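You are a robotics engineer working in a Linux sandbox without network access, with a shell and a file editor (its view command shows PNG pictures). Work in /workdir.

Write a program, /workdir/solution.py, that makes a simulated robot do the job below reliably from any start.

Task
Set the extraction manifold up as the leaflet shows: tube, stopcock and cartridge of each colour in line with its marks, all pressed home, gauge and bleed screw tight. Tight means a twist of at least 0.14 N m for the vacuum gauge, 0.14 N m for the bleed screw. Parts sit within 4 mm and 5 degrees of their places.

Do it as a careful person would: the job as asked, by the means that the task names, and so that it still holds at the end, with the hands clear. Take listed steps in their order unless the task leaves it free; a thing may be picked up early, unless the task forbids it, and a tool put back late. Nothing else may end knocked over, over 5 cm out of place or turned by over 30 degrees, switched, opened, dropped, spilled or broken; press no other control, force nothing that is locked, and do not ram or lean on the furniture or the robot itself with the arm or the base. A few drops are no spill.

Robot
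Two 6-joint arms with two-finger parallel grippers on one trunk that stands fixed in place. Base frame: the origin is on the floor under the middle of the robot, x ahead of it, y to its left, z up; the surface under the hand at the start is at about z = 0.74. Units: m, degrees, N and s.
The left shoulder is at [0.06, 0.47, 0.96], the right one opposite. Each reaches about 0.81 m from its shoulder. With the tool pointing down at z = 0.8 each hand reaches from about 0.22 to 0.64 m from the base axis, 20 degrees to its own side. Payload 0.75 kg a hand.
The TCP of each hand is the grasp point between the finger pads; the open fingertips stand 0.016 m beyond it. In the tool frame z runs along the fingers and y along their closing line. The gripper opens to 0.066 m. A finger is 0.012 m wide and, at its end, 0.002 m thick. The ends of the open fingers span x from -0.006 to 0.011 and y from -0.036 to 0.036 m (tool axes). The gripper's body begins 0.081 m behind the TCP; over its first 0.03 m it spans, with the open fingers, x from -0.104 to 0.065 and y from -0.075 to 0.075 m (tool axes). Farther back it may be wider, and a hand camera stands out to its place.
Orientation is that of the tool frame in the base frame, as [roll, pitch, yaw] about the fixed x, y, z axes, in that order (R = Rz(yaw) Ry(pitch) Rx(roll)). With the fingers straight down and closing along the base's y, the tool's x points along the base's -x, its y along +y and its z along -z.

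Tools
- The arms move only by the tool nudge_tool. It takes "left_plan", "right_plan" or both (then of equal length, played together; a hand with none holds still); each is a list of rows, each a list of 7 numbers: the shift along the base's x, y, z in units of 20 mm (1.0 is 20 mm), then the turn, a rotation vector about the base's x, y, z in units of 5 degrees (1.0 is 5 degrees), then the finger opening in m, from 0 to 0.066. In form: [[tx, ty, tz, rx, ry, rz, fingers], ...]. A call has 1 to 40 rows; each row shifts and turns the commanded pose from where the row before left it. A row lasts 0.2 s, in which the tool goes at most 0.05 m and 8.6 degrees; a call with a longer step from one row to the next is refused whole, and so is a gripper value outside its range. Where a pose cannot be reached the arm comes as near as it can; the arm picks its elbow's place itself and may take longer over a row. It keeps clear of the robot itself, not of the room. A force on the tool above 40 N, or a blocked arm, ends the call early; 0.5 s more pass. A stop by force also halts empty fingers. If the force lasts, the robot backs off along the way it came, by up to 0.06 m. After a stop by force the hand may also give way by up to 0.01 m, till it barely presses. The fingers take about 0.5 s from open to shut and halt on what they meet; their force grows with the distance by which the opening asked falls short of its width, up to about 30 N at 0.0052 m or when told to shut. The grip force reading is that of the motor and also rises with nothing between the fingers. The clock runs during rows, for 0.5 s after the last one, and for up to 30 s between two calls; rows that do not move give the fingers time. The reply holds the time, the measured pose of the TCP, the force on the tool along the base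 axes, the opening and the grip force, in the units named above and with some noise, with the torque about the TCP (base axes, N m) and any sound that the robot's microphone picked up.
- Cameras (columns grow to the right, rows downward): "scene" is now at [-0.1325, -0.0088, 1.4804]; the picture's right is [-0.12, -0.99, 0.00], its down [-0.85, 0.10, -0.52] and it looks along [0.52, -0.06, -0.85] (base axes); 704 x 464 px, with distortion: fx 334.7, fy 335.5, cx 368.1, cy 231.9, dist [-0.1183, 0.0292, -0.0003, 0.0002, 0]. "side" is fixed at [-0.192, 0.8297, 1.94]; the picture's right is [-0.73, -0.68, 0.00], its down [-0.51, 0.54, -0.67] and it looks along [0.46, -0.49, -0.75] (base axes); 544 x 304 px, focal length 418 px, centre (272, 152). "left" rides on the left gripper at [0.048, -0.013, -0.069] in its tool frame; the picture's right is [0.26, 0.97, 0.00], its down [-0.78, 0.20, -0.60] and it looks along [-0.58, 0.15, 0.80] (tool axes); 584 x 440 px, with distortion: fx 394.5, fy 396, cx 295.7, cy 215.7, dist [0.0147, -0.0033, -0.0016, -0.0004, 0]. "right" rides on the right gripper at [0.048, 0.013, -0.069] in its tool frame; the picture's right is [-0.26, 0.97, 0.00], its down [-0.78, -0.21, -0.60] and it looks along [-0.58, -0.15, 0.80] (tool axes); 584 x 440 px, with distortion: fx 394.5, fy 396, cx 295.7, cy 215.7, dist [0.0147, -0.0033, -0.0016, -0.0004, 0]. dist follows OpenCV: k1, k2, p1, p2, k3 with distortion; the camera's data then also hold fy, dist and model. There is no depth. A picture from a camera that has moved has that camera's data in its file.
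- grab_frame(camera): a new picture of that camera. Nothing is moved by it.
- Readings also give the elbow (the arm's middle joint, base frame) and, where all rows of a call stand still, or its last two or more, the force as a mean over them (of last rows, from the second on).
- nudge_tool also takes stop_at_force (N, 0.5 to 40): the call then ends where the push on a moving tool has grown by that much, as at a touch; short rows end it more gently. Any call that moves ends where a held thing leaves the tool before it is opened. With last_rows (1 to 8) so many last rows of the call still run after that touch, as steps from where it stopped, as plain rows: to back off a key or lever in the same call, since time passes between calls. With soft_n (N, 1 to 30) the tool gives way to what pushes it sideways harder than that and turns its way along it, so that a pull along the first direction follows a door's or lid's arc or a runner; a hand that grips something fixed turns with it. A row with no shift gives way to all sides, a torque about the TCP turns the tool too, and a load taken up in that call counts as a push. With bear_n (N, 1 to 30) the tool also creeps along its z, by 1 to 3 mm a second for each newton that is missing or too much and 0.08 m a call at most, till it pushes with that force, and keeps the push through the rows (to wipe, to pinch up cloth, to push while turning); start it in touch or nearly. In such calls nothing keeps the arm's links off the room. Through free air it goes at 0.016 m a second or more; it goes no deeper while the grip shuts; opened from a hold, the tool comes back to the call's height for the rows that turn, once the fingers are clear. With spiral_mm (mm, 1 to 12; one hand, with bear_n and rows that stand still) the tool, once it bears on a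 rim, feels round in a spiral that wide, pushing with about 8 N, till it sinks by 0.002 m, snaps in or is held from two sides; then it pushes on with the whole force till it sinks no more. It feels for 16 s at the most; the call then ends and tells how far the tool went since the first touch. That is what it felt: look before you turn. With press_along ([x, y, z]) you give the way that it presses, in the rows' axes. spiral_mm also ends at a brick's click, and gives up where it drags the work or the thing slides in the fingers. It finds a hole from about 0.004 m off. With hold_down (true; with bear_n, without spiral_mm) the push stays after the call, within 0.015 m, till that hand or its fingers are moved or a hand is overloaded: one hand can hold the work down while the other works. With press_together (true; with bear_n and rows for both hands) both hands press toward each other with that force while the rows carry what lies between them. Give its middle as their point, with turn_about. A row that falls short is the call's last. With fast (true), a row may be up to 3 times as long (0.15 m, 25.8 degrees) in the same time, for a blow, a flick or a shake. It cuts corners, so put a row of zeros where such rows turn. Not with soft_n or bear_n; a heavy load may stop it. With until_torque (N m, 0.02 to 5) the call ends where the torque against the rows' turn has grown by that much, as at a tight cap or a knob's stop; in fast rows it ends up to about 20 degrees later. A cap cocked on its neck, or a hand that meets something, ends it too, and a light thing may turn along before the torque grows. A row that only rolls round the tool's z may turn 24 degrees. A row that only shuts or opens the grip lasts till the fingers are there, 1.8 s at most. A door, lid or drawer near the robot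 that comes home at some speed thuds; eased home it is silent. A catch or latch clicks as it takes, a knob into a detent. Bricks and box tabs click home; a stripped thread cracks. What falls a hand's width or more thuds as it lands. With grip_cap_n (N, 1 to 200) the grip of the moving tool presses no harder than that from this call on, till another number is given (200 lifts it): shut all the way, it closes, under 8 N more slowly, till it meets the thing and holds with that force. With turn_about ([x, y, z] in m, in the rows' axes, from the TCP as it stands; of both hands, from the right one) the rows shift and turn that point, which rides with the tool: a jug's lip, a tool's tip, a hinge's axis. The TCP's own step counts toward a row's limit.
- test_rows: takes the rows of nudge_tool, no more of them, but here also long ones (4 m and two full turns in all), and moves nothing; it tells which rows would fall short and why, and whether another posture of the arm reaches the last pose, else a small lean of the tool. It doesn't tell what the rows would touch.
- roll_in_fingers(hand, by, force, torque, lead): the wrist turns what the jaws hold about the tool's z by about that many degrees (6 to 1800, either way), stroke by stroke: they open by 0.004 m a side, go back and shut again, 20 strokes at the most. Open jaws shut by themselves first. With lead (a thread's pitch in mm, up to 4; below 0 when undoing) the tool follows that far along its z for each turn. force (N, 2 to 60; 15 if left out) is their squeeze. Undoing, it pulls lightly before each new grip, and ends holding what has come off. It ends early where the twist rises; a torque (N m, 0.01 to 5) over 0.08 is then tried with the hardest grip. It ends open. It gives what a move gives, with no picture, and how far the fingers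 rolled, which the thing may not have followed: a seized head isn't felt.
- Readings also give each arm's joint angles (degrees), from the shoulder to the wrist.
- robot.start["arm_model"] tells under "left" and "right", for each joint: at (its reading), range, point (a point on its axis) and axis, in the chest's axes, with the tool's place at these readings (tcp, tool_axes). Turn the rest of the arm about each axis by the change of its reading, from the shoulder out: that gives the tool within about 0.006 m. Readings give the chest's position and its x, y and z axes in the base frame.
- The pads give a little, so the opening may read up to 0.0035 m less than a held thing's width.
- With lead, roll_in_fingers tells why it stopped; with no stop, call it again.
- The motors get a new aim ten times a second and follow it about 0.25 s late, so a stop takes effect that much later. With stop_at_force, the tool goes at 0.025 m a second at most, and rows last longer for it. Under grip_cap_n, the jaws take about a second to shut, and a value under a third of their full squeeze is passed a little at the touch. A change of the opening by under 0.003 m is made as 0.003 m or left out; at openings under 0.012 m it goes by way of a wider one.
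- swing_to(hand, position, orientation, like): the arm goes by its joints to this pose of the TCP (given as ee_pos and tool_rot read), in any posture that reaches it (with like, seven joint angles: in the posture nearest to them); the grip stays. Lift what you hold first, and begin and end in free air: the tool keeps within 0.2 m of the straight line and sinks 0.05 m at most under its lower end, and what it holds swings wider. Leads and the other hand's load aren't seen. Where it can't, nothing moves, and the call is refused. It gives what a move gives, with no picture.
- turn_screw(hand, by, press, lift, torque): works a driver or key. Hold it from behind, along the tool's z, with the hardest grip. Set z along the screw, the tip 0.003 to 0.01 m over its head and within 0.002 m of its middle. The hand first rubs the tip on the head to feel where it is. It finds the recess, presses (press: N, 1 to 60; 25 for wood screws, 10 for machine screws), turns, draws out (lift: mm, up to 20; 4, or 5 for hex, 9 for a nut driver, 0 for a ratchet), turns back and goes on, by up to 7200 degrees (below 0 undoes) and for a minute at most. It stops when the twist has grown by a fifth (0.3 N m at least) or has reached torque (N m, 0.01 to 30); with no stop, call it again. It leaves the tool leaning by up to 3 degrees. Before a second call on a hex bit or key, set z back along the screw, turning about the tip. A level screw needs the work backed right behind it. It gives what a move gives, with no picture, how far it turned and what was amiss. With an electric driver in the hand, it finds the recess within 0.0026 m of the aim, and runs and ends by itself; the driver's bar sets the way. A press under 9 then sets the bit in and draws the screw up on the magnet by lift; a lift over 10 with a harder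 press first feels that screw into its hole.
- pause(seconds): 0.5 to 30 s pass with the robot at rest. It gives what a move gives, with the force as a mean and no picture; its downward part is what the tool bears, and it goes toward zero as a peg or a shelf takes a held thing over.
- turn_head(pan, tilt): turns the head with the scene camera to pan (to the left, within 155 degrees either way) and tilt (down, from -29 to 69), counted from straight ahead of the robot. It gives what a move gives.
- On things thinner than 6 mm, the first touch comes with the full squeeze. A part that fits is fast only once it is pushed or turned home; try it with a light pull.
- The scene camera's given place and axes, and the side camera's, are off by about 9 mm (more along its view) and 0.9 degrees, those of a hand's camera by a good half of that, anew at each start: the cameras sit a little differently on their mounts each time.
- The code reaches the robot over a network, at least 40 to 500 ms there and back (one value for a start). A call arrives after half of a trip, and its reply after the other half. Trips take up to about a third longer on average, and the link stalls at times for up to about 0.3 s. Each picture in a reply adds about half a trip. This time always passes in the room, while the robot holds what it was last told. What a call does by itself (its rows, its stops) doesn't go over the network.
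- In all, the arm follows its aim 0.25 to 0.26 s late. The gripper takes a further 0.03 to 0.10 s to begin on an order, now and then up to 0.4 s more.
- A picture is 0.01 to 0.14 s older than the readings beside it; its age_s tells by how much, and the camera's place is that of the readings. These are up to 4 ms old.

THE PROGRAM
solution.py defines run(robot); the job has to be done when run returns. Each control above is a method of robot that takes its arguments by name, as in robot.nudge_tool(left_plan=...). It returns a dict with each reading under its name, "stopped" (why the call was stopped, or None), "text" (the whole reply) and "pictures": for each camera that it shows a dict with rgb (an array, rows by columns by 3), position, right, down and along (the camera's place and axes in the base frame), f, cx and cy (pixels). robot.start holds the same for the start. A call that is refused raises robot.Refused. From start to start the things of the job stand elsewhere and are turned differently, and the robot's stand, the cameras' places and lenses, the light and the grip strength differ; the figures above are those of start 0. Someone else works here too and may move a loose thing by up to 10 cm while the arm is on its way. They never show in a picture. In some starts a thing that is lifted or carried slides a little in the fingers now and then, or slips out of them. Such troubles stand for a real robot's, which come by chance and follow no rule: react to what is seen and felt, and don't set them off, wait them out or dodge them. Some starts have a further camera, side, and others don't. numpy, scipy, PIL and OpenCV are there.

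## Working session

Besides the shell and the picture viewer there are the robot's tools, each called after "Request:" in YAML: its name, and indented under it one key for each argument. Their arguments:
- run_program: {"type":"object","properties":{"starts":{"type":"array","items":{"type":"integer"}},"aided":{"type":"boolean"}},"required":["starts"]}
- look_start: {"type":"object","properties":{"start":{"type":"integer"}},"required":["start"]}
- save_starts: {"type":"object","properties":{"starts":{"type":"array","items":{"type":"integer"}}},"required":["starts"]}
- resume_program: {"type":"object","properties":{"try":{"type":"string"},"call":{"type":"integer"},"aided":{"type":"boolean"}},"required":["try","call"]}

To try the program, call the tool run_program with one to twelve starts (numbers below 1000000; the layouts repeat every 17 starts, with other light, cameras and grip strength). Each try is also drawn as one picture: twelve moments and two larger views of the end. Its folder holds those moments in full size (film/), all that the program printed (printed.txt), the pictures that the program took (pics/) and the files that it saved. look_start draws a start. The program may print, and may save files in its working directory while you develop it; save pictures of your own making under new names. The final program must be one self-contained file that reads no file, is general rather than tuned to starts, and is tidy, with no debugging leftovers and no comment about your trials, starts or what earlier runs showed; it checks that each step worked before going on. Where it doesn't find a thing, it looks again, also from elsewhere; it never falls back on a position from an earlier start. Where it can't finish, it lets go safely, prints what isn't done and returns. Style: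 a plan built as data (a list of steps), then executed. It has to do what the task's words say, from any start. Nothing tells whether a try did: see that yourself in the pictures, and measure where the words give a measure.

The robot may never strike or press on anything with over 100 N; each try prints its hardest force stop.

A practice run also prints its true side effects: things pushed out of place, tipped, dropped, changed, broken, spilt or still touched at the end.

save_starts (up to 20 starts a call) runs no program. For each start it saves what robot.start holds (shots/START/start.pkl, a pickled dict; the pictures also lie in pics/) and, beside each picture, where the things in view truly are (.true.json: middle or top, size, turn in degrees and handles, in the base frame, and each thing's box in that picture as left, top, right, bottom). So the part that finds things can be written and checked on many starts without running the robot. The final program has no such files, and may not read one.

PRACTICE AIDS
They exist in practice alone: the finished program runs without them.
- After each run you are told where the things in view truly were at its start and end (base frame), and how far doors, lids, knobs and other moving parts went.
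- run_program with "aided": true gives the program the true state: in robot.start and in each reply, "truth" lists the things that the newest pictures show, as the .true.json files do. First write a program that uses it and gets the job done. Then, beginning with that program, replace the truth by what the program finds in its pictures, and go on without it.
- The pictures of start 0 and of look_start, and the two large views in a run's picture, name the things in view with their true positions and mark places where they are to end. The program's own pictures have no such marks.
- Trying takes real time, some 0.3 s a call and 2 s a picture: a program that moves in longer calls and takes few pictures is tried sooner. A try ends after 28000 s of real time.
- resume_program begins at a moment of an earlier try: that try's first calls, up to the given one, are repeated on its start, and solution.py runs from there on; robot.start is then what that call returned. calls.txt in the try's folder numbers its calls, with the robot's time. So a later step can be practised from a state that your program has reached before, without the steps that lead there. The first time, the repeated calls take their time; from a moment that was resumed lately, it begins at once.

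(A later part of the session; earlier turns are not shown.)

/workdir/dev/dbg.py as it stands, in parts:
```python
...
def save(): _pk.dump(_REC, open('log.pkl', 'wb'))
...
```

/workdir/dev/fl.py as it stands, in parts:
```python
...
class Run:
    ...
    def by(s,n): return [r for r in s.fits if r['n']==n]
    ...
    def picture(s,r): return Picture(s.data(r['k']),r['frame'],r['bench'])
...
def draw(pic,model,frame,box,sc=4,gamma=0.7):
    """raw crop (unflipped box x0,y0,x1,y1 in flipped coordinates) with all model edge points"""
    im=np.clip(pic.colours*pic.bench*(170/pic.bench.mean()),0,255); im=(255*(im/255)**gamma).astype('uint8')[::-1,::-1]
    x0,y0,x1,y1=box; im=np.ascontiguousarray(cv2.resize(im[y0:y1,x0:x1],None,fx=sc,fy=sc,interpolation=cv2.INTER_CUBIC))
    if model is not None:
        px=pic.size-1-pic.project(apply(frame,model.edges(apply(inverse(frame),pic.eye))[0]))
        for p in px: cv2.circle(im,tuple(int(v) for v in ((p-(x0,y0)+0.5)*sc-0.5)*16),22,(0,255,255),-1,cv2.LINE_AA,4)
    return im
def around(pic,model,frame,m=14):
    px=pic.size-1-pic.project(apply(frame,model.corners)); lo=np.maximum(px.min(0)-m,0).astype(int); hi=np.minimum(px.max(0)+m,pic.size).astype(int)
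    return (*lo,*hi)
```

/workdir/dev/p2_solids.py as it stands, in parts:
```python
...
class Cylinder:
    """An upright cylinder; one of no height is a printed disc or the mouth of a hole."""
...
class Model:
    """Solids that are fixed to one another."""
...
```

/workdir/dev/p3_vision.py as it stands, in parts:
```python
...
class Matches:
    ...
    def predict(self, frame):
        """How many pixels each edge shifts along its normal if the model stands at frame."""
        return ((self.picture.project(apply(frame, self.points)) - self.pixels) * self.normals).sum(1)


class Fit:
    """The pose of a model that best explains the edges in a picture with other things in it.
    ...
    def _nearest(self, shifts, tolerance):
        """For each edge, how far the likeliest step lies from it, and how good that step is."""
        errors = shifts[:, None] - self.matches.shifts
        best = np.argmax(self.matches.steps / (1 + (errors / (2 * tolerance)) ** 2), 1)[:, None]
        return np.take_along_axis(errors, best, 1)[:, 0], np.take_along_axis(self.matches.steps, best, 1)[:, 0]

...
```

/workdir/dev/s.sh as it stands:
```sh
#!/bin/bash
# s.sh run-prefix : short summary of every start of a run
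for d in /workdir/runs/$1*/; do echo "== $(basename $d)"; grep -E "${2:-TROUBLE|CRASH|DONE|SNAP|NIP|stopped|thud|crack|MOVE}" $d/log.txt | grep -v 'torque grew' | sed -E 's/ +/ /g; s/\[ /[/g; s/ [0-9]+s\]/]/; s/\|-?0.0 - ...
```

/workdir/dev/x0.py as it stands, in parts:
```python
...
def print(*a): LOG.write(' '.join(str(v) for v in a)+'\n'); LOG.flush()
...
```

```bash
cd /workdir/dev; W=150 ./s.sh 033 '=====|over|load \(|PUSH|TUG|TOP|SQUARE|CHECK|TROUBLE|CRASH|DONE|TRUE.* in ' | sed -E 's/ base .*//; s/ foot .*//; s/TRUE.* in lid/  T/'
```

```text
== 033_start2
[439] ===== red stopcock right cost 0.07 tilt 10 head 115 turns 0 0
[455] over (-0.4, 0) (0.8 -1.1 13.0|-0.3 -0.1 0.3)
[455]   T [-72.9 -5.3 139. ] yaw 0.0 tilts 0 1
[457] fit p151 regard_load<load_over<snap_in<insert s0.52 w0.28 d1.73 n65 ch [-0.5 0.6 0.5] [-0.4 -0.5 0.1]
[457] fit p151 regard_load<load_over<snap_in<insert s0.61 w0.22 d3.00 n66 ch [-0.8 1. 0. ] [-3.3 -1.9 0.8]
[457] load (-1.0 1.0 7.4|-1.0 -0.5 0.3) slid (0.6 -0.8 0.8|-0.8 -0.5 0.2)
[457]   T [-75. -3.3 133. ] yaw 3.0 tilts 0 5
[459] PUSH 8 False [-0.7 -0.1 -3.3]
[460] fit p152 regard_load<load_over<snap_in<insert s0.54 w0.36 d1.75 n66 ch [-0.4 0.5 0.6] [-0.9 -0.5 0. ]
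[460] fit p152 regard_load<load_over<snap_in<insert s0.57 w0.17 d3.17 n65 ch [-0.5 0.5 0.5] [-2.2 -1. -0.1]
[460] load (-0.4 -0.5 4.2|-1.1 -0.8 0.0) slid (0.6 -1.2 0.9|-1.3 -0.5 0.1)
[460]   T [-74. -3.3 130. ] yaw 3.0 tilts 0 4
[463] PUSH 15 True [-0.4 -0.3 -3. ]
[464] fit p153 regard_load<load_over<snap_in<insert s0.56 w0.43 d1.75 n64 ch [-0.4 0.4 0.5] [-0.2 0. 0. ]
[464] load (-0.2 -0.7 1.1|0.5 0.3 0.1) slid (0.3 -0.8 0.8|-0.6 0.0 0.1)
[464]   T [-74. -3.3 127. ] yaw 3.0 tilts 0 0
[467] CHECK stopcock (-0.0 0.1 0.3|-0.1 -0.1 3.0) s0.74
[467]   T [-72.9 -4.3 127. ] yaw 3.0 tilts 0 0
[467] SQUARE 3.0
[473] CHECK stopcock (-0.1 0.0 0.2|-0.1 0.0 3.3) s0.81
[473]   T [-73.9 -4.3 127. ] yaw 3.0 tilts 0 0
[473] SQUARE 3.3
[480] CHECK stopcock (-0.1 0.0 0.1|-0.2 0.0 3.2) s0.80
[480]   T [-73.9 -4.3 127. ] yaw 3.0 tilts 0 0
[480] SQUARE 3.2
[486] CHECK stopcock (-0.1 0.0 0.1|-0.1 0.0 3.1) s0.84
[486]   T [-73.9 -4.3 127. ] yaw 3.0 tilts 0 0
[487] ===== yellow stopcock right cost 0.05 tilt 0 head 102 turns 0 0
[502] over (-0.4, 0) (-0.2 -0.7 12.7|-0.2 -0.1 -0.0)
[502]   T [-40.9 -4.7 140. ] yaw -1.0 tilts 0 1
[504] fit p165 regard_load<load_over<snap_in<insert s0.61 w0.49 d1.72 n63 ch [0.4 0.3 0.5] [-0.5 -0.2 -0.3]
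[504] load (-0.8 -0.4 6.1|-1.0 -0.3 0.1) slid (0.1 -0.9 0.4|-0.6 -0.2 -0.3)
[504]   T [-40.9 -4.7 133. ] yaw -1.0 tilts 0 1
[506] PUSH 8 False [0.4 -0.5 -4.8]
[507] fit p166 regard_load<load_over<snap_in<insert s0.67 w0.59 d1.83 n56 ch [0.4 0.3 0.4] [-0.5 -0.2 -0.3]
[507] load (0.1 -0.3 1.4|-0.5 -0.6 0.3) slid (0.1 -0.9 0.4|-0.6 -0.2 -0.3)
[507]   T [-40.9 -4.7 128. ] yaw -1.0 tilts 0 1
[509] PUSH 15 True [0.2 0.3 -1.2]
[510] fit p167 regard_load<load_over<snap_in<insert s0.67 w0.56 d1.82 n59 ch [0.4 0.5 0.7] [-0.3 -0.2 -0.2]
[510] load (-0.0 -0.0 0.3|-0.1 -0.3 0.1) slid (0.1 -0.7 0.6|-0.4 -0.1 -0.3)
[510]   T [-40.9 -3.7 127. ] yaw -2.0 tilts 0 0
[513] CHECK stopcock (-0.1 -0.0 0.1|0.1 -0.0 -1.9) s0.88
[513]   T [-40.9 -3.7 127. ] yaw -2.0 tilts 0 0
[514] ===== green stopcock right cost 0.04 tilt 0 head 102 turns 0 0
[530] over (-0.4, 0) (0.1 -0.4 12.6|-0.4 0.2 -0.1)
[530]   T [-5.9 -4.1 139. ] yaw -2.0 tilts 0 1
[532] fit p176 regard_load<load_over<snap_in<insert s0.56 w0.45 d1.90 n52 ch [0.2 0.1 0.4] [-0.2 0. -0.4]
[532] load (-0.5 -0.5 1.1|-0.3 0.1 0.2) slid (-0.5 0.6 0.8|-0.2 0.2 -0.6)
[532]   T [-6.9 -4.1 128. ] yaw -2.0 tilts 0 0
[534] PUSH 8 False [0.2 0.2 0.2]
[535] fit p177 regard_load<load_over<snap_in<insert s0.57 w0.45 d1.82 n60 ch [0.3 0.1 0.3] [-0.1 0.1 -0.4]
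[535] load (-0.6 -0.2 1.3|0.1 0.1 0.1) slid (-0.5 0.7 0.8|-0.1 0.2 -0.6)
[535]   T [-6.9 -4.1 128. ] yaw -2.0 tilts 0 0
[537] PUSH 15 False [-0.2 0.2 -0.1]
[538] fit p178 regard_load<load_over<snap_in<insert s0.57 w0.41 d1.85 n57 ch [0.3 0.1 0.4] [-0.1 0.1 -0.4]
[538] load (-0.6 -0.4 1.3|0.1 -0.2 0.2) slid (-0.5 0.7 0.9|-0.1 0.2 -0.6)
[538]   T [-5.9 -4.1 128. ] yaw -2.0 tilts 0 0
[540] PUSH 21 True [0.3 -0.1 -1.5]
[541] fit p179 regard_load<load_over<snap_in<insert s0.65 w0.46 d1.87 n56 ch [0.4 0.3 0.5] [0. 0.1 -0.3]
[541] load (-0.3 0.1 -0.1|0.1 -0.3 0.2) slid (-0.4 0.9 1.0|0.0 0.3 -0.6)
[541]   T [-5.9 -4.1 127. ] yaw -3.0 tilts 0 0
[544] CHECK stopcock (-0.2 0.0 -0.1|0.0 0.1 -1.7) s0.82
[544]   T [-5.9 -4.1 127. ] yaw -3.0 tilts 0 0
[545] ===== blue stopcock right cost 0.03 tilt 0 head 102 turns 0 0
[560] over (-0.4, 0) (0.0 -1.0 11.5|-0.2 0.0 0.1)
[560]   T [28.1 -5.5 139. ] yaw 0.0 tilts 0 1
[562] fit p188 regard_load<load_over<snap_in<insert s0.74 w0.52 d1.84 n60 ch [-0.8 0.3 -0.2] [0.2 0. -0. ]
[562] load (-0.1 0.1 0.5|-0.1 0.1 -0.2) slid (0.1 -0.0 -0.1 -0.2)
[562]   T [28.1 -4.5 128. ] yaw -1.0 tilts 0 0
[564] PUSH 8 False [-0. -0.1 0.2]
[565] fit p189 regard_load<load_over<snap_in<insert s0.74 w0.52 d1.81 n60 ch [-0.8 0.3 -0.2] [0.2 0. -0. ]
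[565] load (0.0 0.1 0.8|-0.0 -0.1 -0.2) slid (0.1 -0.0 -0.1 -0.2)
[565]   T [28.1 -4.5 128. ] yaw -1.0 tilts 0 1
[567] PUSH 15 True [0. -0.1 -1.2]
[568] fit p190 regard_load<load_over<snap_in<insert s0.70 w0.47 d1.84 n55 ch [-0.8 0.3 -0.1] [0.1 0.1 0. ]
[568] load (0.3 0.1 -0.3|-0.0 -0.2 -0.0) slid (0.0 -0.0 0.0|-0.0 0.1 -0.1)
[568]   T [28.1 -4.5 127. ] yaw -1.0 tilts 0 0
[571] CHECK stopcock (-0.0 0.0 -0.0|0.0 0.1 -0.3) s0.85
[571]   T [28.1 -4.5 127. ] yaw -1.0 tilts 0 0
[572] ===== purple stopcock right cost 0.03 tilt 0 head 102 turns 0 0
[587] over (-0.4, 0) (-0.0 -0.5 12.5|0.1 -0.0 -0.1)
[587]   T [62.1 -4.9 139. ] yaw -1.0 tilts 0 1
[589] fit p199 regard_load<load_over<snap_in<insert s0.64 w0.48 d1.77 n61 ch [0. 0. -0.] [-0.1 0.1 0. ]
[589] load (0.4 -0.4 1.2|0.2 0.2 0.5) slid (0.1 -0.4 0.6|0.7 0.2 -3.2)
[589]   T [62.1 -3.9 128. ] yaw 0.0 tilts 0 1
[591] PUSH 8 False [-0.1 -0.3 0.3]
[592] fit p200 regard_load<load_over<snap_in<insert s0.69 w0.50 d1.76 n61 ch [0.1 0. -0. ] [-0.1 0.1 -0. ]
[592] load (0.6 -0.4 1.5|0.2 0.2 -0.1) slid (0.1 -0.4 0.6|0.8 0.2 -3.2)
[592]   T [62.1 -3.9 128. ] yaw -1.0 tilts 0 1
[594] PUSH 15 False [-0.3 -0.1 0. ]
[595] fit p201 regard_load<load_over<snap_in<insert s0.56 w0.45 d1.78 n61 ch [0.1 0. 0. ] [0. 0.2 -0.1]
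[595] load (0.7 -0.6 1.5|0.1 0.2 0.1) slid (0.1 -0.3 0.6|0.8 0.3 -3.3)
[595]   T [63.1 -3.9 128. ] yaw -1.0 tilts 0 1
[597] PUSH 21 True [-0.4 0.1 -1.4]
[598] fit p202 regard_load<load_over<snap_in<insert s0.61 w0.41 d1.77 n61 ch [0. 0.1 0. ] [0.3 0.2 0. ]
[598] load (0.4 -0.7 0.1|0.4 0.2 0.1) slid (0.0 -0.1 0.6|1.1 0.3 -3.2)
[598]   T [61.1 -4.9 127. ] yaw -1.0 tilts 0 0
[601] CHECK stopcock (-0.1 0.0 -0.0|-0.0 0.2 -0.5) s0.89
[601]   T [61.1 -4.9 127. ] yaw -1.0 tilts 0 0
[602] ===== purple cartridge left cost 0.18 tilt 28 head -0 turns 0 30
[622] over (-0.4, 0) (0.0 -0.5 12.9|0.0 0.2 -0.4)
[622]   T [63. -0.9 186. ] yaw 29.0 tilts 0 1
[624] fit p211 regard_load<load_over<snap_in<insert s0.67 w0.51 d1.03 n103 ch [-0.7 0.1 0.5] [-0. 1.5 0. ]
[624] load (1.8 -1.0 9.8|0.0 -0.6 -0.2) slid (-1.7 0.1 -1.0|0.1 1.6 -0.2)
[624]   T [64. 0.1 182. ] yaw 30.0 tilts 0 0
[626] PUSH 8 False [-0.2 0.3 -0.2]
[627] fit p212 regard_load<load_over<snap_in<insert s0.69 w0.51 d1.03 n106 ch [-0.7 0.1 0.5] [-0.1 1.5 0.1]
[627] load (1.6 -0.9 9.6|0.1 -0.1 -0.3) slid (-1.8 -0.0 -1.0|-0.0 1.6 -0.1)
[627]   T [64. 0.1 182. ] yaw 30.0 tilts 0 1
[629] TUG risen 8.7 lid 0.5 (3.0 -1.5 17.8|0.6 -0.6 -0.3)
[631] over (-1.4, 0) (-1.5 -0.8 11.2|-0.3 -0.2 -0.0)
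[631]   T [61. -0.9 184. ] yaw 30.0 tilts 0 0
[633] fit p215 regard_load<load_over<snap_in<insert s0.68 w0.51 d1.00 n107 ch [-0.8 0.1 0.7] [-0.1 2. 0.1]
[633] load (0.0 0.1 7.8|-0.1 -0.4 0.1) slid (-2.4 -0.0 -0.8|-0.0 2.2 -0.1)
[633]   T [62. 0.1 180. ] yaw 31.0 tilts 0 0
[635] PUSH 8 False [-0.4 0.5 -0.3]
[636] fit p216 regard_load<load_over<snap_in<insert s0.67 w0.50 d1.00 n106 ch [-0.8 0.1 0.7] [-0.1 2.1 0.1]
[636] load (-0.4 0.3 7.5|0.3 -0.1 -0.0) slid (-2.5 -0.1 -0.8|-0.0 2.2 -0.1)
[636]   T [62. 0.1 180. ] yaw 31.0 tilts 0 1
[638] TUG risen 3.1 lid 2.9 (-2.1 0.8 7.8|0.7 0.7 -0.0)
[643] PUSH 15 False [-0.6 1.1 -1.2]
[644] fit p218 regard_load<load_over<snap_in<insert s0.69 w0.50 d1.02 n106 ch [-0.8 0.1 0.7] [-0.1 2.1 0.1]
[644] load (-1.2 0.7 6.1|0.3 -0.1 -0.1) slid (-2.5 -0.1 -0.8|-0.0 2.2 -0.1)
[644]   T [62. -0.9 178. ] yaw 31.0 tilts 0 1
[646] PUSH 21 True [-0.4 -0.2 -4. ]
[647] fit p219 regard_load<load_over<snap_in<insert s0.67 w0.49 d1.01 n104 ch [-0.8 0.1 0.7] [-0.2 1.9 0.1]
[647] load (-1.2 0.5 2.1|0.2 -0.1 0.1) slid (-2.3 -0.1 -0.8|-0.1 2.1 -0.1)
[647]   T [62. 0.1 174. ] yaw 31.0 tilts 0 1
[650] CHECK cartridge (-0.5 -0.5 1.4|0.0 -0.4 0.0) s0.83
[650]   T [62. 0.1 174. ] yaw 31.0 tilts 0 1
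[651] ===== blue cartridge left cost 0.08 tilt 20 head -0 turns 45 30
[666] over (-0.4, 0) (-0.4 -0.7 11.7|-0.1 -0.3 0.1)
[666]   T [29. -0.5 183. ] yaw -15.0 tilts 0 1
[668] fit p228 regard_load<load_over<snap_in<insert s0.61 w0.36 d1.24 n93 ch [-0.1 -0.2 0.5] [0.2 0.4 -0.1]
[668] fit p228 regard_load<load_over<snap_in<insert s0.63 w0.31 d1.46 n93 ch [-0.3 -0.2 0.6] [0.2 0.3 -0.5]
[668] load (1.7 -0.7 8.8|0.1 -0.8 -0.1) slid (0.1 0.1 0.2|-0.0 0.1 -0.0)
[668]   T [30. -0.5 182. ] yaw -15.0 tilts 0 1
[670] PUSH 8 False [0.4 -0.1 0.3]
[671] fit p229 regard_load<load_over<snap_in<insert s0.62 w0.36 d1.29 n93 ch [-0.1 -0.2 0.5] [0.2 0.4 -0.1]
[671] fit p229 regard_load<load_over<snap_in<insert s0.62 w0.29 d1.57 n91 ch [-0.3 -0.2 0.7] [0.2 0.3 -0.4]
[671] load (1.9 -0.4 9.1|0.1 0.1 0.2) slid (0.0 0.0 0.2|-0.1 0.2 -0.0)
[671]   T [31. -0.5 182. ] yaw -15.0 tilts 0 1
[673] TUG risen 8.5 lid -1.0 (1.2 -0.8 18.7|0.4 0.1 -0.1)
[677] over (-1.4, 0) (-1.1 0.3 13.1 0.2)
[677]   T [28. -0.5 186. ] yaw -15.0 tilts 0 1
[679] fit p233 regard_load<load_over<snap_in<insert s0.70 w0.38 d1.13 n93 ch [-0.1 -0.2 0.9] [-0. 2.4 0. ]
[679] fit p233 regard_load<load_over<snap_in<insert s0.70 w0.39 d1.33 n96 ch [-0.1 -0.2 0.9] [-0. 2.8 0.1]
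[679] load (-0.3 -0.0 7.0|-0.2 0.8 0.1) slid (-2.2 -0.2 0.7|-0.2 2.2 0.1)
[679]   T [29. 0.5 179. ] yaw -15.0 tilts 0 2
[681] PUSH 8 False [1.1 -1. -0.6]
[682] fit p234 regard_load<load_over<snap_in<insert s0.54 w0.11 d1.52 n91 ch [-0.4 -0.1 0.7] [-0. 0.9 0. ]
[682] fit p234 regard_load<load_over<snap_in<insert s0.71 w0.39 d1.29 n95 ch [0.2 -0.2 1. ] [0. 4.5 0. ]
[682] load (-0.7 0.4 6.4|-0.1 1.9 0.1) slid (-4.2 -0.2 0.8|-0.2 4.3 0.1)
[682]   T [29. 0.5 178. ] yaw -15.0 tilts 0 2
[684] TUG risen 3.3 lid 2.6 (-2.5 0.3 7.2|0.9 3.6 0.4)
[690] PUSH 15 False [0.2 0.4 -0.8]
[691] fit p236 regard_load<load_over<snap_in<insert s0.72 w0.50 d1.06 n95 ch [0. -0. -0.] [0. 0.1 -0. ]
[691] load (-0.6 1.3 5.7|-0.0 0.1 0.0) slid (-4.3 -0.2 0.8|-0.2 4.4 0.0)
[691]   T [28. -0.5 178. ] yaw -15.0 tilts 0 1
[693] PUSH 21 True [0.1 -0.7 -3.2]
[694] fit p237 regard_load<load_over<snap_in<insert s0.69 w0.59 d1.08 n95 ch [0. 0. 0.] [-0.1 0.1 0. ]
[694] load (-0.3 1.0 2.5|-0.1 0.3 0.2) slid (-4.3 -0.2 0.9|-0.3 4.4 0.1)
[694]   T [28. -0.5 175. ] yaw -15.0 tilts 0 1
[697] CHECK cartridge (-0.4 -0.2 1.4|0.1 -0.4 0.0) s0.85
[697]   T [28. -0.5 174. ] yaw -15.0 tilts 0 1
[698] ===== green cartridge left cost 0.07 tilt 10 head -0 turns 30 30
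[725] over (-0.4, 0) (-0.9 0.6 10.8|-0.2 0.2 -0.1)
[725]   T [-5. -0.1 183. ] yaw -14.0 tilts 0 0
[727] fit p247 regard_load<load_over<snap_in<insert s0.69 w0.39 d1.35 n79 ch [-0.4 -0. 0.4] [-0.1 1.4 0. ]
[727] fit p247 regard_load<load_over<snap_in<insert s0.72 w0.58 d1.60 n80 ch [-0. 0. 0.2] [-0.1 2.4 0.2]
[727] load (-0.5 0.6 8.0|0.2 -0.1 -0.0) slid (-2.2 -0.0 1.4|-0.1 -0.2 0.1)
[727]   T [-6. -0.1 180. ] yaw -14.0 tilts 0 1
[729] PUSH 8 False [-0.2 0.3 -0.1]
[730] fit p248 regard_load<load_over<snap_in<insert s0.72 w0.40 d1.35 n81 ch [-0.4 -0. 0.4] [-0. 1.6 0. ]
[730] fit p248 regard_load<load_over<snap_in<insert s0.75 w0.59 d1.75 n80 ch [-0.1 0. 0.2] [-0.1 2.4 0.2]
[730] load (-0.8 0.7 7.9 -0.1) slid (-2.3 -0.0 1.4|-0.0 -0.1 0.1)
[730]   T [-6. -0.1 180. ] yaw -14.0 tilts 0 1
[732] TUG risen 13.8 lid -0.8 (1.4 -0.5 22.5|0.1 -0.8 -0.3)
[737] over (-1.4, 0) (-1.4 -0.8 11.1|-0.1 0.3 -0.1)
[737]   T [-6. -1.1 183. ] yaw -14.0 tilts 0 1
[739] fit p252 regard_load<load_over<snap_in<insert s0.67 w0.35 d1.41 n78 ch [-0.4 -0. 0.4] [-0.1 1.4 0. ]
[739] fit p252 regard_load<load_over<snap_in<insert s0.72 w0.63 d1.59 n78 ch [-0. 0. 0.1] [-0.1 2.4 0.2]
[739] load (-0.7 -0.3 8.6|-0.1 -0.8 -0.1) slid (-2.1 -0.0 1.4|-0.0 -0.3 0.1)
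[739]   T [-6. -0.1 180. ] yaw -14.0 tilts 0 1
[741] PUSH 8 False [-0.1 0.5 -0.4]
[742] fit p253 regard_load<load_over<snap_in<insert s0.65 w0.24 d1.42 n77 ch [-0.4 -0. 0.4] [-0. 1.4 0. ]
[742] fit p253 regard_load<load_over<snap_in<insert s0.73 w0.59 d1.75 n77 ch [-0.1 -0. 0.2] [-0. 2.4 0.1]
[742] load (-1.0 -0.0 8.2|0.1 -0.1 0.0) slid (-2.2 -0.0 1.4|-0.0 -0.3 0.1)
[742]   T [-6. -0.1 180. ] yaw -14.0 tilts 0 1
[744] TUG risen 6.9 lid 5.9 (-1.5 0.1 9.2|-0.1 0.4 0.1)
[749] PUSH 15 False [-0.2 0.3 -2.1]
[750] fit p255 regard_load<load_over<snap_in<insert s0.67 w0.27 d1.51 n76 ch [-0.4 -0. 0.4] [0. 1.3 -0. ]
[750] fit p255 regard_load<load_over<snap_in<insert s0.75 w0.60 d1.88 n78 ch [-0.2 0. 0.4] [-0.1 2.4 0.2]
[750] load (-1.8 -0.3 5.8|-0.0 0.2 -0.1) slid (-2.1 0.1 1.4|0.0 -0.4 0.1)
[750]   T [-6. -0.1 177. ] yaw -14.0 tilts 0 1
[752] PUSH 21 True [-0.3 0.1 -3.4]
[753] fit p256 regard_load<load_over<snap_in<insert s0.64 w0.34 d1.58 n76 ch [-0.4 0. 0.3] [0.1 0.9 -0. ]
[753] fit p256 regard_load<load_over<snap_in<insert s0.69 w0.51 d1.96 n83 ch [-0.4 -0. 0.7] [-0.1 2.2 0.2]
[753] load (-2.1 -0.6 2.4|-0.1 0.0 -0.1) slid (-1.7 0.1 1.3|0.1 -0.8 0.1)
[753]   T [-6. 0.9 174. ] yaw -14.0 tilts 0 1
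[756] CHECK cartridge (-0.0 0.1 0.9|-0.2 -0.2 0.0) s0.75
[756]   T [-6. 0.9 174. ] yaw -14.0 tilts 0 1
[757] ===== yellow cartridge left cost 0.01 tilt 10 head -0 turns 60 30
[774] over (-0.4, 0) (0.3 0.1 12.2|-0.1 -0.2 0.0)
[774]   T [-39. 0.3 185. ] yaw -30.0 tilts 0 1
[776] fit p265 regard_load<load_over<snap_in<insert s0.51 w0.16 d1.92 n75 ch [0.1 -0.5 0.1] [-0.1 0.5 0. ]
[776] fit p265 regard_load<load_over<snap_in<insert s0.73 w0.66 d1.53 n80 ch [0.3 -0.6 1. ] [-0.1 3.4 0.3]
[776] load (0.5 -0.3 9.9|-0.1 1.3 0.2) slid (-3.2 -0.0 0.2|-0.1 3.5 0.6)
[776]   T [-38. 0.3 182. ] yaw -30.0 tilts 0 1
[779] PUSH 8 False [0.7 -0.3 -3.2]
[780] fit p266 regard_load<load_over<snap_in<insert s0.75 w0.68 d1.26 n81 ch [-0.1 -0. 0.2] [0. 1.3 0. ]
[780] load (-0.6 0.2 6.9|0.1 1.4 -0.1) slid (-4.7 -0.1 0.5|-0.1 4.8 0.6)
[780]   T [-39. 0.3 179. ] yaw -31.0 tilts 0 1
[782] TUG risen 4.2 lid 3.9 (-1.5 -0.1 7.2|-0.0 1.8 -0.1)
[788] PUSH 15 True [0.1 -0.3 -4.5]
[789] fit p268 regard_load<load_over<snap_in<insert s0.72 w0.54 d1.39 n77 ch [-0.1 -0. 0.3] [-0. 1.2 0. ]
[789] load (-1.0 -0.6 2.6|-0.1 0.4 -0.0) slid (-4.7 -0.1 0.6|-0.2 4.7 0.6)
[789]   T [-39. 0.3 174. ] yaw -31.0 tilts 0 1
[792] CHECK cartridge (-0.3 0.1 1.3|0.1 -0.4 0.0) s0.77
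[792]   T [-39. 0.3 174. ] yaw -31.0 tilts 0 1
[793] ===== red cartridge left cost 0.00 tilt 0 head -0 turns 75 15
[808] over (-0.4, 0) (-0.6 0.2 12.8|-0.1 0.1 -0.0)
[808]   T [-73. -0.3 184. ] yaw -60.0 tilts 0 1
[810] fit p277 regard_load<load_over<snap_in<insert s0.59 w0.20 d1.68 n63 ch [-0.1 0.1 0.1] [-0.1 0.2 -0. ]
[810] fit p277 regard_load<load_over<snap_in<insert s0.73 w0.63 d1.76 n63 ch [0.7 0. 0.7] [-0.2 4.1 0.1]
[810] load (-1.8 0.1 6.5|0.0 2.7 0.0) slid (-4.1 -0.2 1.5|-0.2 4.2 0.2)
[810]   T [-72. 0.7 178. ] yaw -59.0 tilts 0 2
[813] PUSH 8 False [0.3 -0.4 -0.2]
[814] fit p278 regard_load<load_over<snap_in<insert s0.74 w0.74 d1.32 n61 ch [0.1 0. -0. ] [-0. 0.2 0. ]
[814] load (-2.0 0.2 6.3|-0.2 0.6 -0.4) slid (-4.3 -0.2 1.5|-0.3 4.4 0.2)
[814]   T [-74. -0.3 178. ] yaw -60.0 tilts 0 0
[816] TUG risen 8.2 lid 8.1 (-1.6 -0.2 6.4|-0.6 -0.2 -0.3)
[821] PUSH 15 True [0.7 -0.8 -3.4]
[822] fit p280 regard_load<load_over<snap_in<insert s0.69 w0.59 d1.34 n63 ch [0.1 0. -0. ] [0. 0.3 -0. ]
[822] load (-2.2 0.2 2.9|-0.1 0.6 -0.2) slid (-4.4 -0.2 1.6|-0.2 4.5 0.2)
[822]   T [-74. -0.3 174. ] yaw -59.0 tilts 0 0
[825] CHECK cartridge (-0.1 0.1 0.2|-0.3 -0.2 0.0) s0.77
[825]   T [-74. -0.3 174. ] yaw -59.0 tilts 0 0
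[827] DONE
```

```bash
cd /workdir/dev && cat > t51.py <<'E'
from fl import *
L=Run('033')
C=lambda d,b,t,l,tr=1.0: Cylinder(0,0,d,b,t,l,tr)
chk=[r for r in L.fits if r['who'].startswith('check_part') and len(r['model'].solids)==5 and r['call']>602]
held=[]
for c0,c1 in ((602,623),(651,667),(698,726),(757,775),(793,809)):
    held.append([r for r in L.fits if r['who'].startswith('regard_load') and c0<r['call']<c1][0])
P={id(r):L.picture(r) for r in chk+held}
def test(name,d,b,t,f0,body):
    out=[]
    for rs in (chk,held):
        o=[]
        for r in rs:
            col=r['model'].solids[2].look
            m=Model([C(4,0,10,'clear',.3),C(d,body,b,'clear',.5),C(d,b,t,col),C(d,t,f0,'clear',.2),C(20,f0,74,'clear',.2)])
            f=Fit(P[id(r)],m,r['others'],r['guess'],*r['a'],**r['kw'])
            e,q=f._nearest(f.matches.predict(f.frame),1.0); ok=(np.abs(e)<2.5)&(q>0.12)
            o.append([f.support,np.sqrt((e[ok]**2).mean()),*(f.change[:3]*1e3),np.degrees(f.change[4])])
        out.append(np.mean(o,0).round(2))
    print(name,d,b,t,f0,body,'| check',out[0],'| held',out[1])
for a in ((15.3,44,70,72.5,12),(15.3,45,71,72.5,12),(15.5,45,71,72.5,12),(15.7,45,71,72.5,12),(15.5,45,71,72,12),(15.5,44,70,72,12),(15.7,44,70,72,12),(15.5,45,70,72,12),(15.5,46,72,72.05,12),(15.5,45,71,72,10),(15.5,45,71,72,14),(16,44,70,72,12),(16,45,71,72,12)): test('',*a)
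ims=[]
for n in (150,151,152,166,177):
    r=[r for r in L.by(n) if r['who'].startswith('regard')][0]; p=L.picture(r); b=around(p,r['model'],r['result'],22)
    ims.append(draw(p,r['model'],r['result'],b,3))
H=max(i.shape[0] for i in ims); Image.fromarray(np.hstack([np.pad(i,((0,H-i.shape[0]),(0,4),(0,0))) for i in ims])).save('/tmp/a.png')
E
python t51.py
```

```text
 15.3 44 70 72.5 12 | check [ 0.79  0.86 -0.24 -0.08  1.03 -0.31] | held [ 0.75  0.75 -0.09 -0.09  0.48  0.62]
 15.3 45 71 72.5 12 | check [ 0.78  0.7  -0.18 -0.01  0.28 -0.47] | held [ 0.68  0.92 -0.43 -0.11 -0.08  0.33]
 15.5 45 71 72.5 12 | check [ 0.78  0.63 -0.13  0.04 -0.04 -0.23] | held [ 0.71  0.81 -0.33 -0.14 -0.07  0.29]
 15.7 45 71 72.5 12 | check [ 0.78  0.6  -0.07  0.08 -0.36  0.01] | held [ 0.7   0.74 -0.16 -0.16 -0.15  0.25]
 15.5 45 71 72 12 | check [ 0.78  0.65 -0.12  0.03 -0.09 -0.22] | held [ 0.69  0.76 -0.36 -0.14 -0.04  0.3 ]
 15.5 44 70 72 12 | check [ 0.78  0.79 -0.17 -0.01  0.71 -0.1 ] | held [ 0.75  0.72  0.09 -0.09  0.42  0.74]
 15.7 44 70 72 12 | check [ 0.78  0.83 -0.12  0.04  0.39  0.14] | held [ 0.73  0.68  0.24 -0.1   0.32  0.6 ]
 15.5 45 70 72 12 | check [ 0.76  0.67 -0.13  0.04 -0.02 -0.23] | held [ 0.69  0.77 -0.43 -0.15  0.11  0.64]
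 15.5 46 72 72.05 12 | check [ 0.76  0.85 -0.15 -0.01 -0.69 -0.36] | held [ 0.71  0.65 -0.77 -0.2  -0.53  0.07]
 15.5 45 71 72 10 | check [ 0.78  0.64 -0.11  0.04 -0.08 -0.23] | held [ 0.67  0.82 -0.33 -0.14 -0.1   0.27]
 15.5 45 71 72 14 | check [ 0.78  0.63 -0.1   0.02 -0.13 -0.22] | held [ 0.69  0.82 -0.28 -0.15  0.1   0.96]
 16 44 70 72 12 | check [ 0.8   0.85 -0.1   0.08  0.14  0.5 ] | held [ 0.72  0.71  0.45 -0.11  0.2   0.38]
 16 45 71 72 12 | check [ 0.78  0.64  0.03  0.16 -0.82  0.32] | held [ 0.69  0.75  0.03 -0.16 -0.23  0.12]
```

View /tmp/a.png

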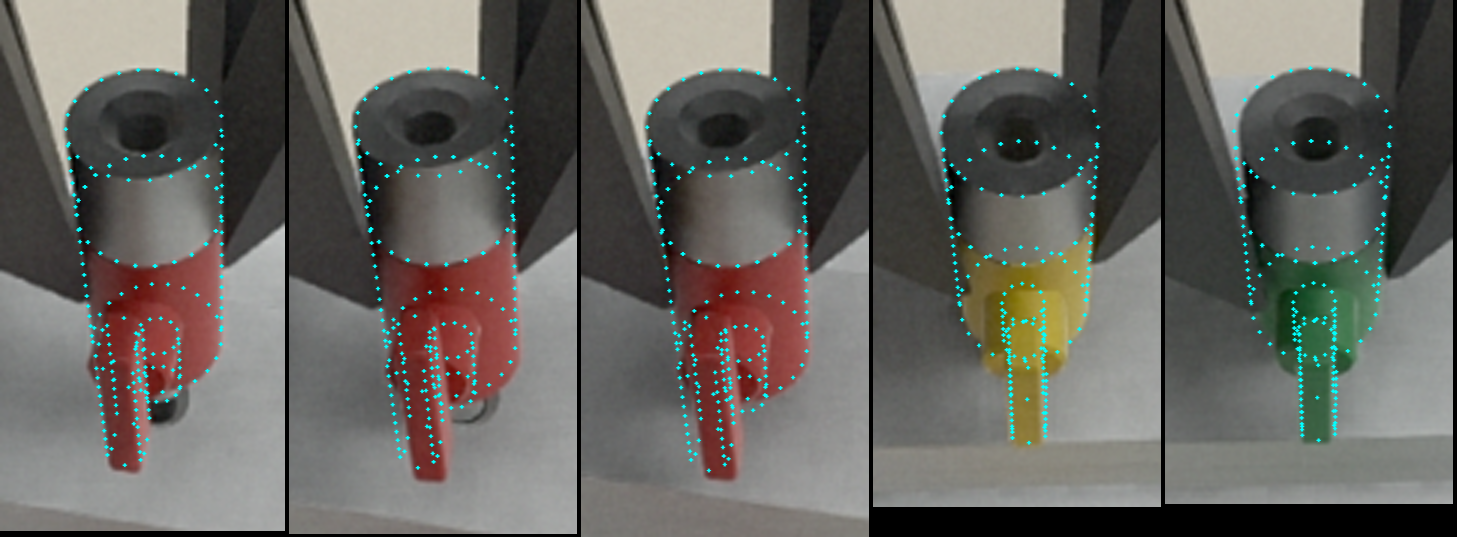

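```bash
cd /workdir/dev; ls; wc -l p*.py
```

```text
TR.pkl
b.sh
bak5
bak6
dbg.py
drun.py
dv.py
e1.py
e10.py
e11.py
e12.py
e2.py
e3.py
e4.py
e40.py
e5.py
e50.py
e51.py
e6.py
e7.py
e8.py
e9.py
ed.py
fl.py
geo.py
l.sh
m.py
maps.pkl
mk.sh
mont.py
p10_fitter.py
p11_crew.py
p1_base.py
p2_solids.py
p3_vision.py
p4_things.py
p5_arm.py
p6_bench.py
p7_hand.py
p8_racks.py
p9_plan.py
plot.py
s.sh
t1.py
t10.py
t11.py
t12.py
t13.py
t14.py
t15.py
t16.py
t17.py
t18.py
t19.py
t2.py
t20.py
t21.py
t22.py
t23.py
t24.py
t25.py
t26.py
t27.py
t28.py
t29.py
t3.py
t30.py
t31.py
t32.py
t33.py
t34.py
t4.py
t40.py
t41.py
t5.py
t50.py
t51.py
t6.py
t7.py
t8.py
t9.py
x.sh
x0.py
xrun.py
   361 p10_fitter.py
   183 p11_crew.py
   101 p1_base.py
   161 p2_solids.py
   290 p3_vision.py
   170 p4_things.py
   196 p5_arm.py
    74 p6_bench.py
   211 p7_hand.py
   100 p8_racks.py
   214 p9_plan.py
    13 plot.py
  2074 total
```

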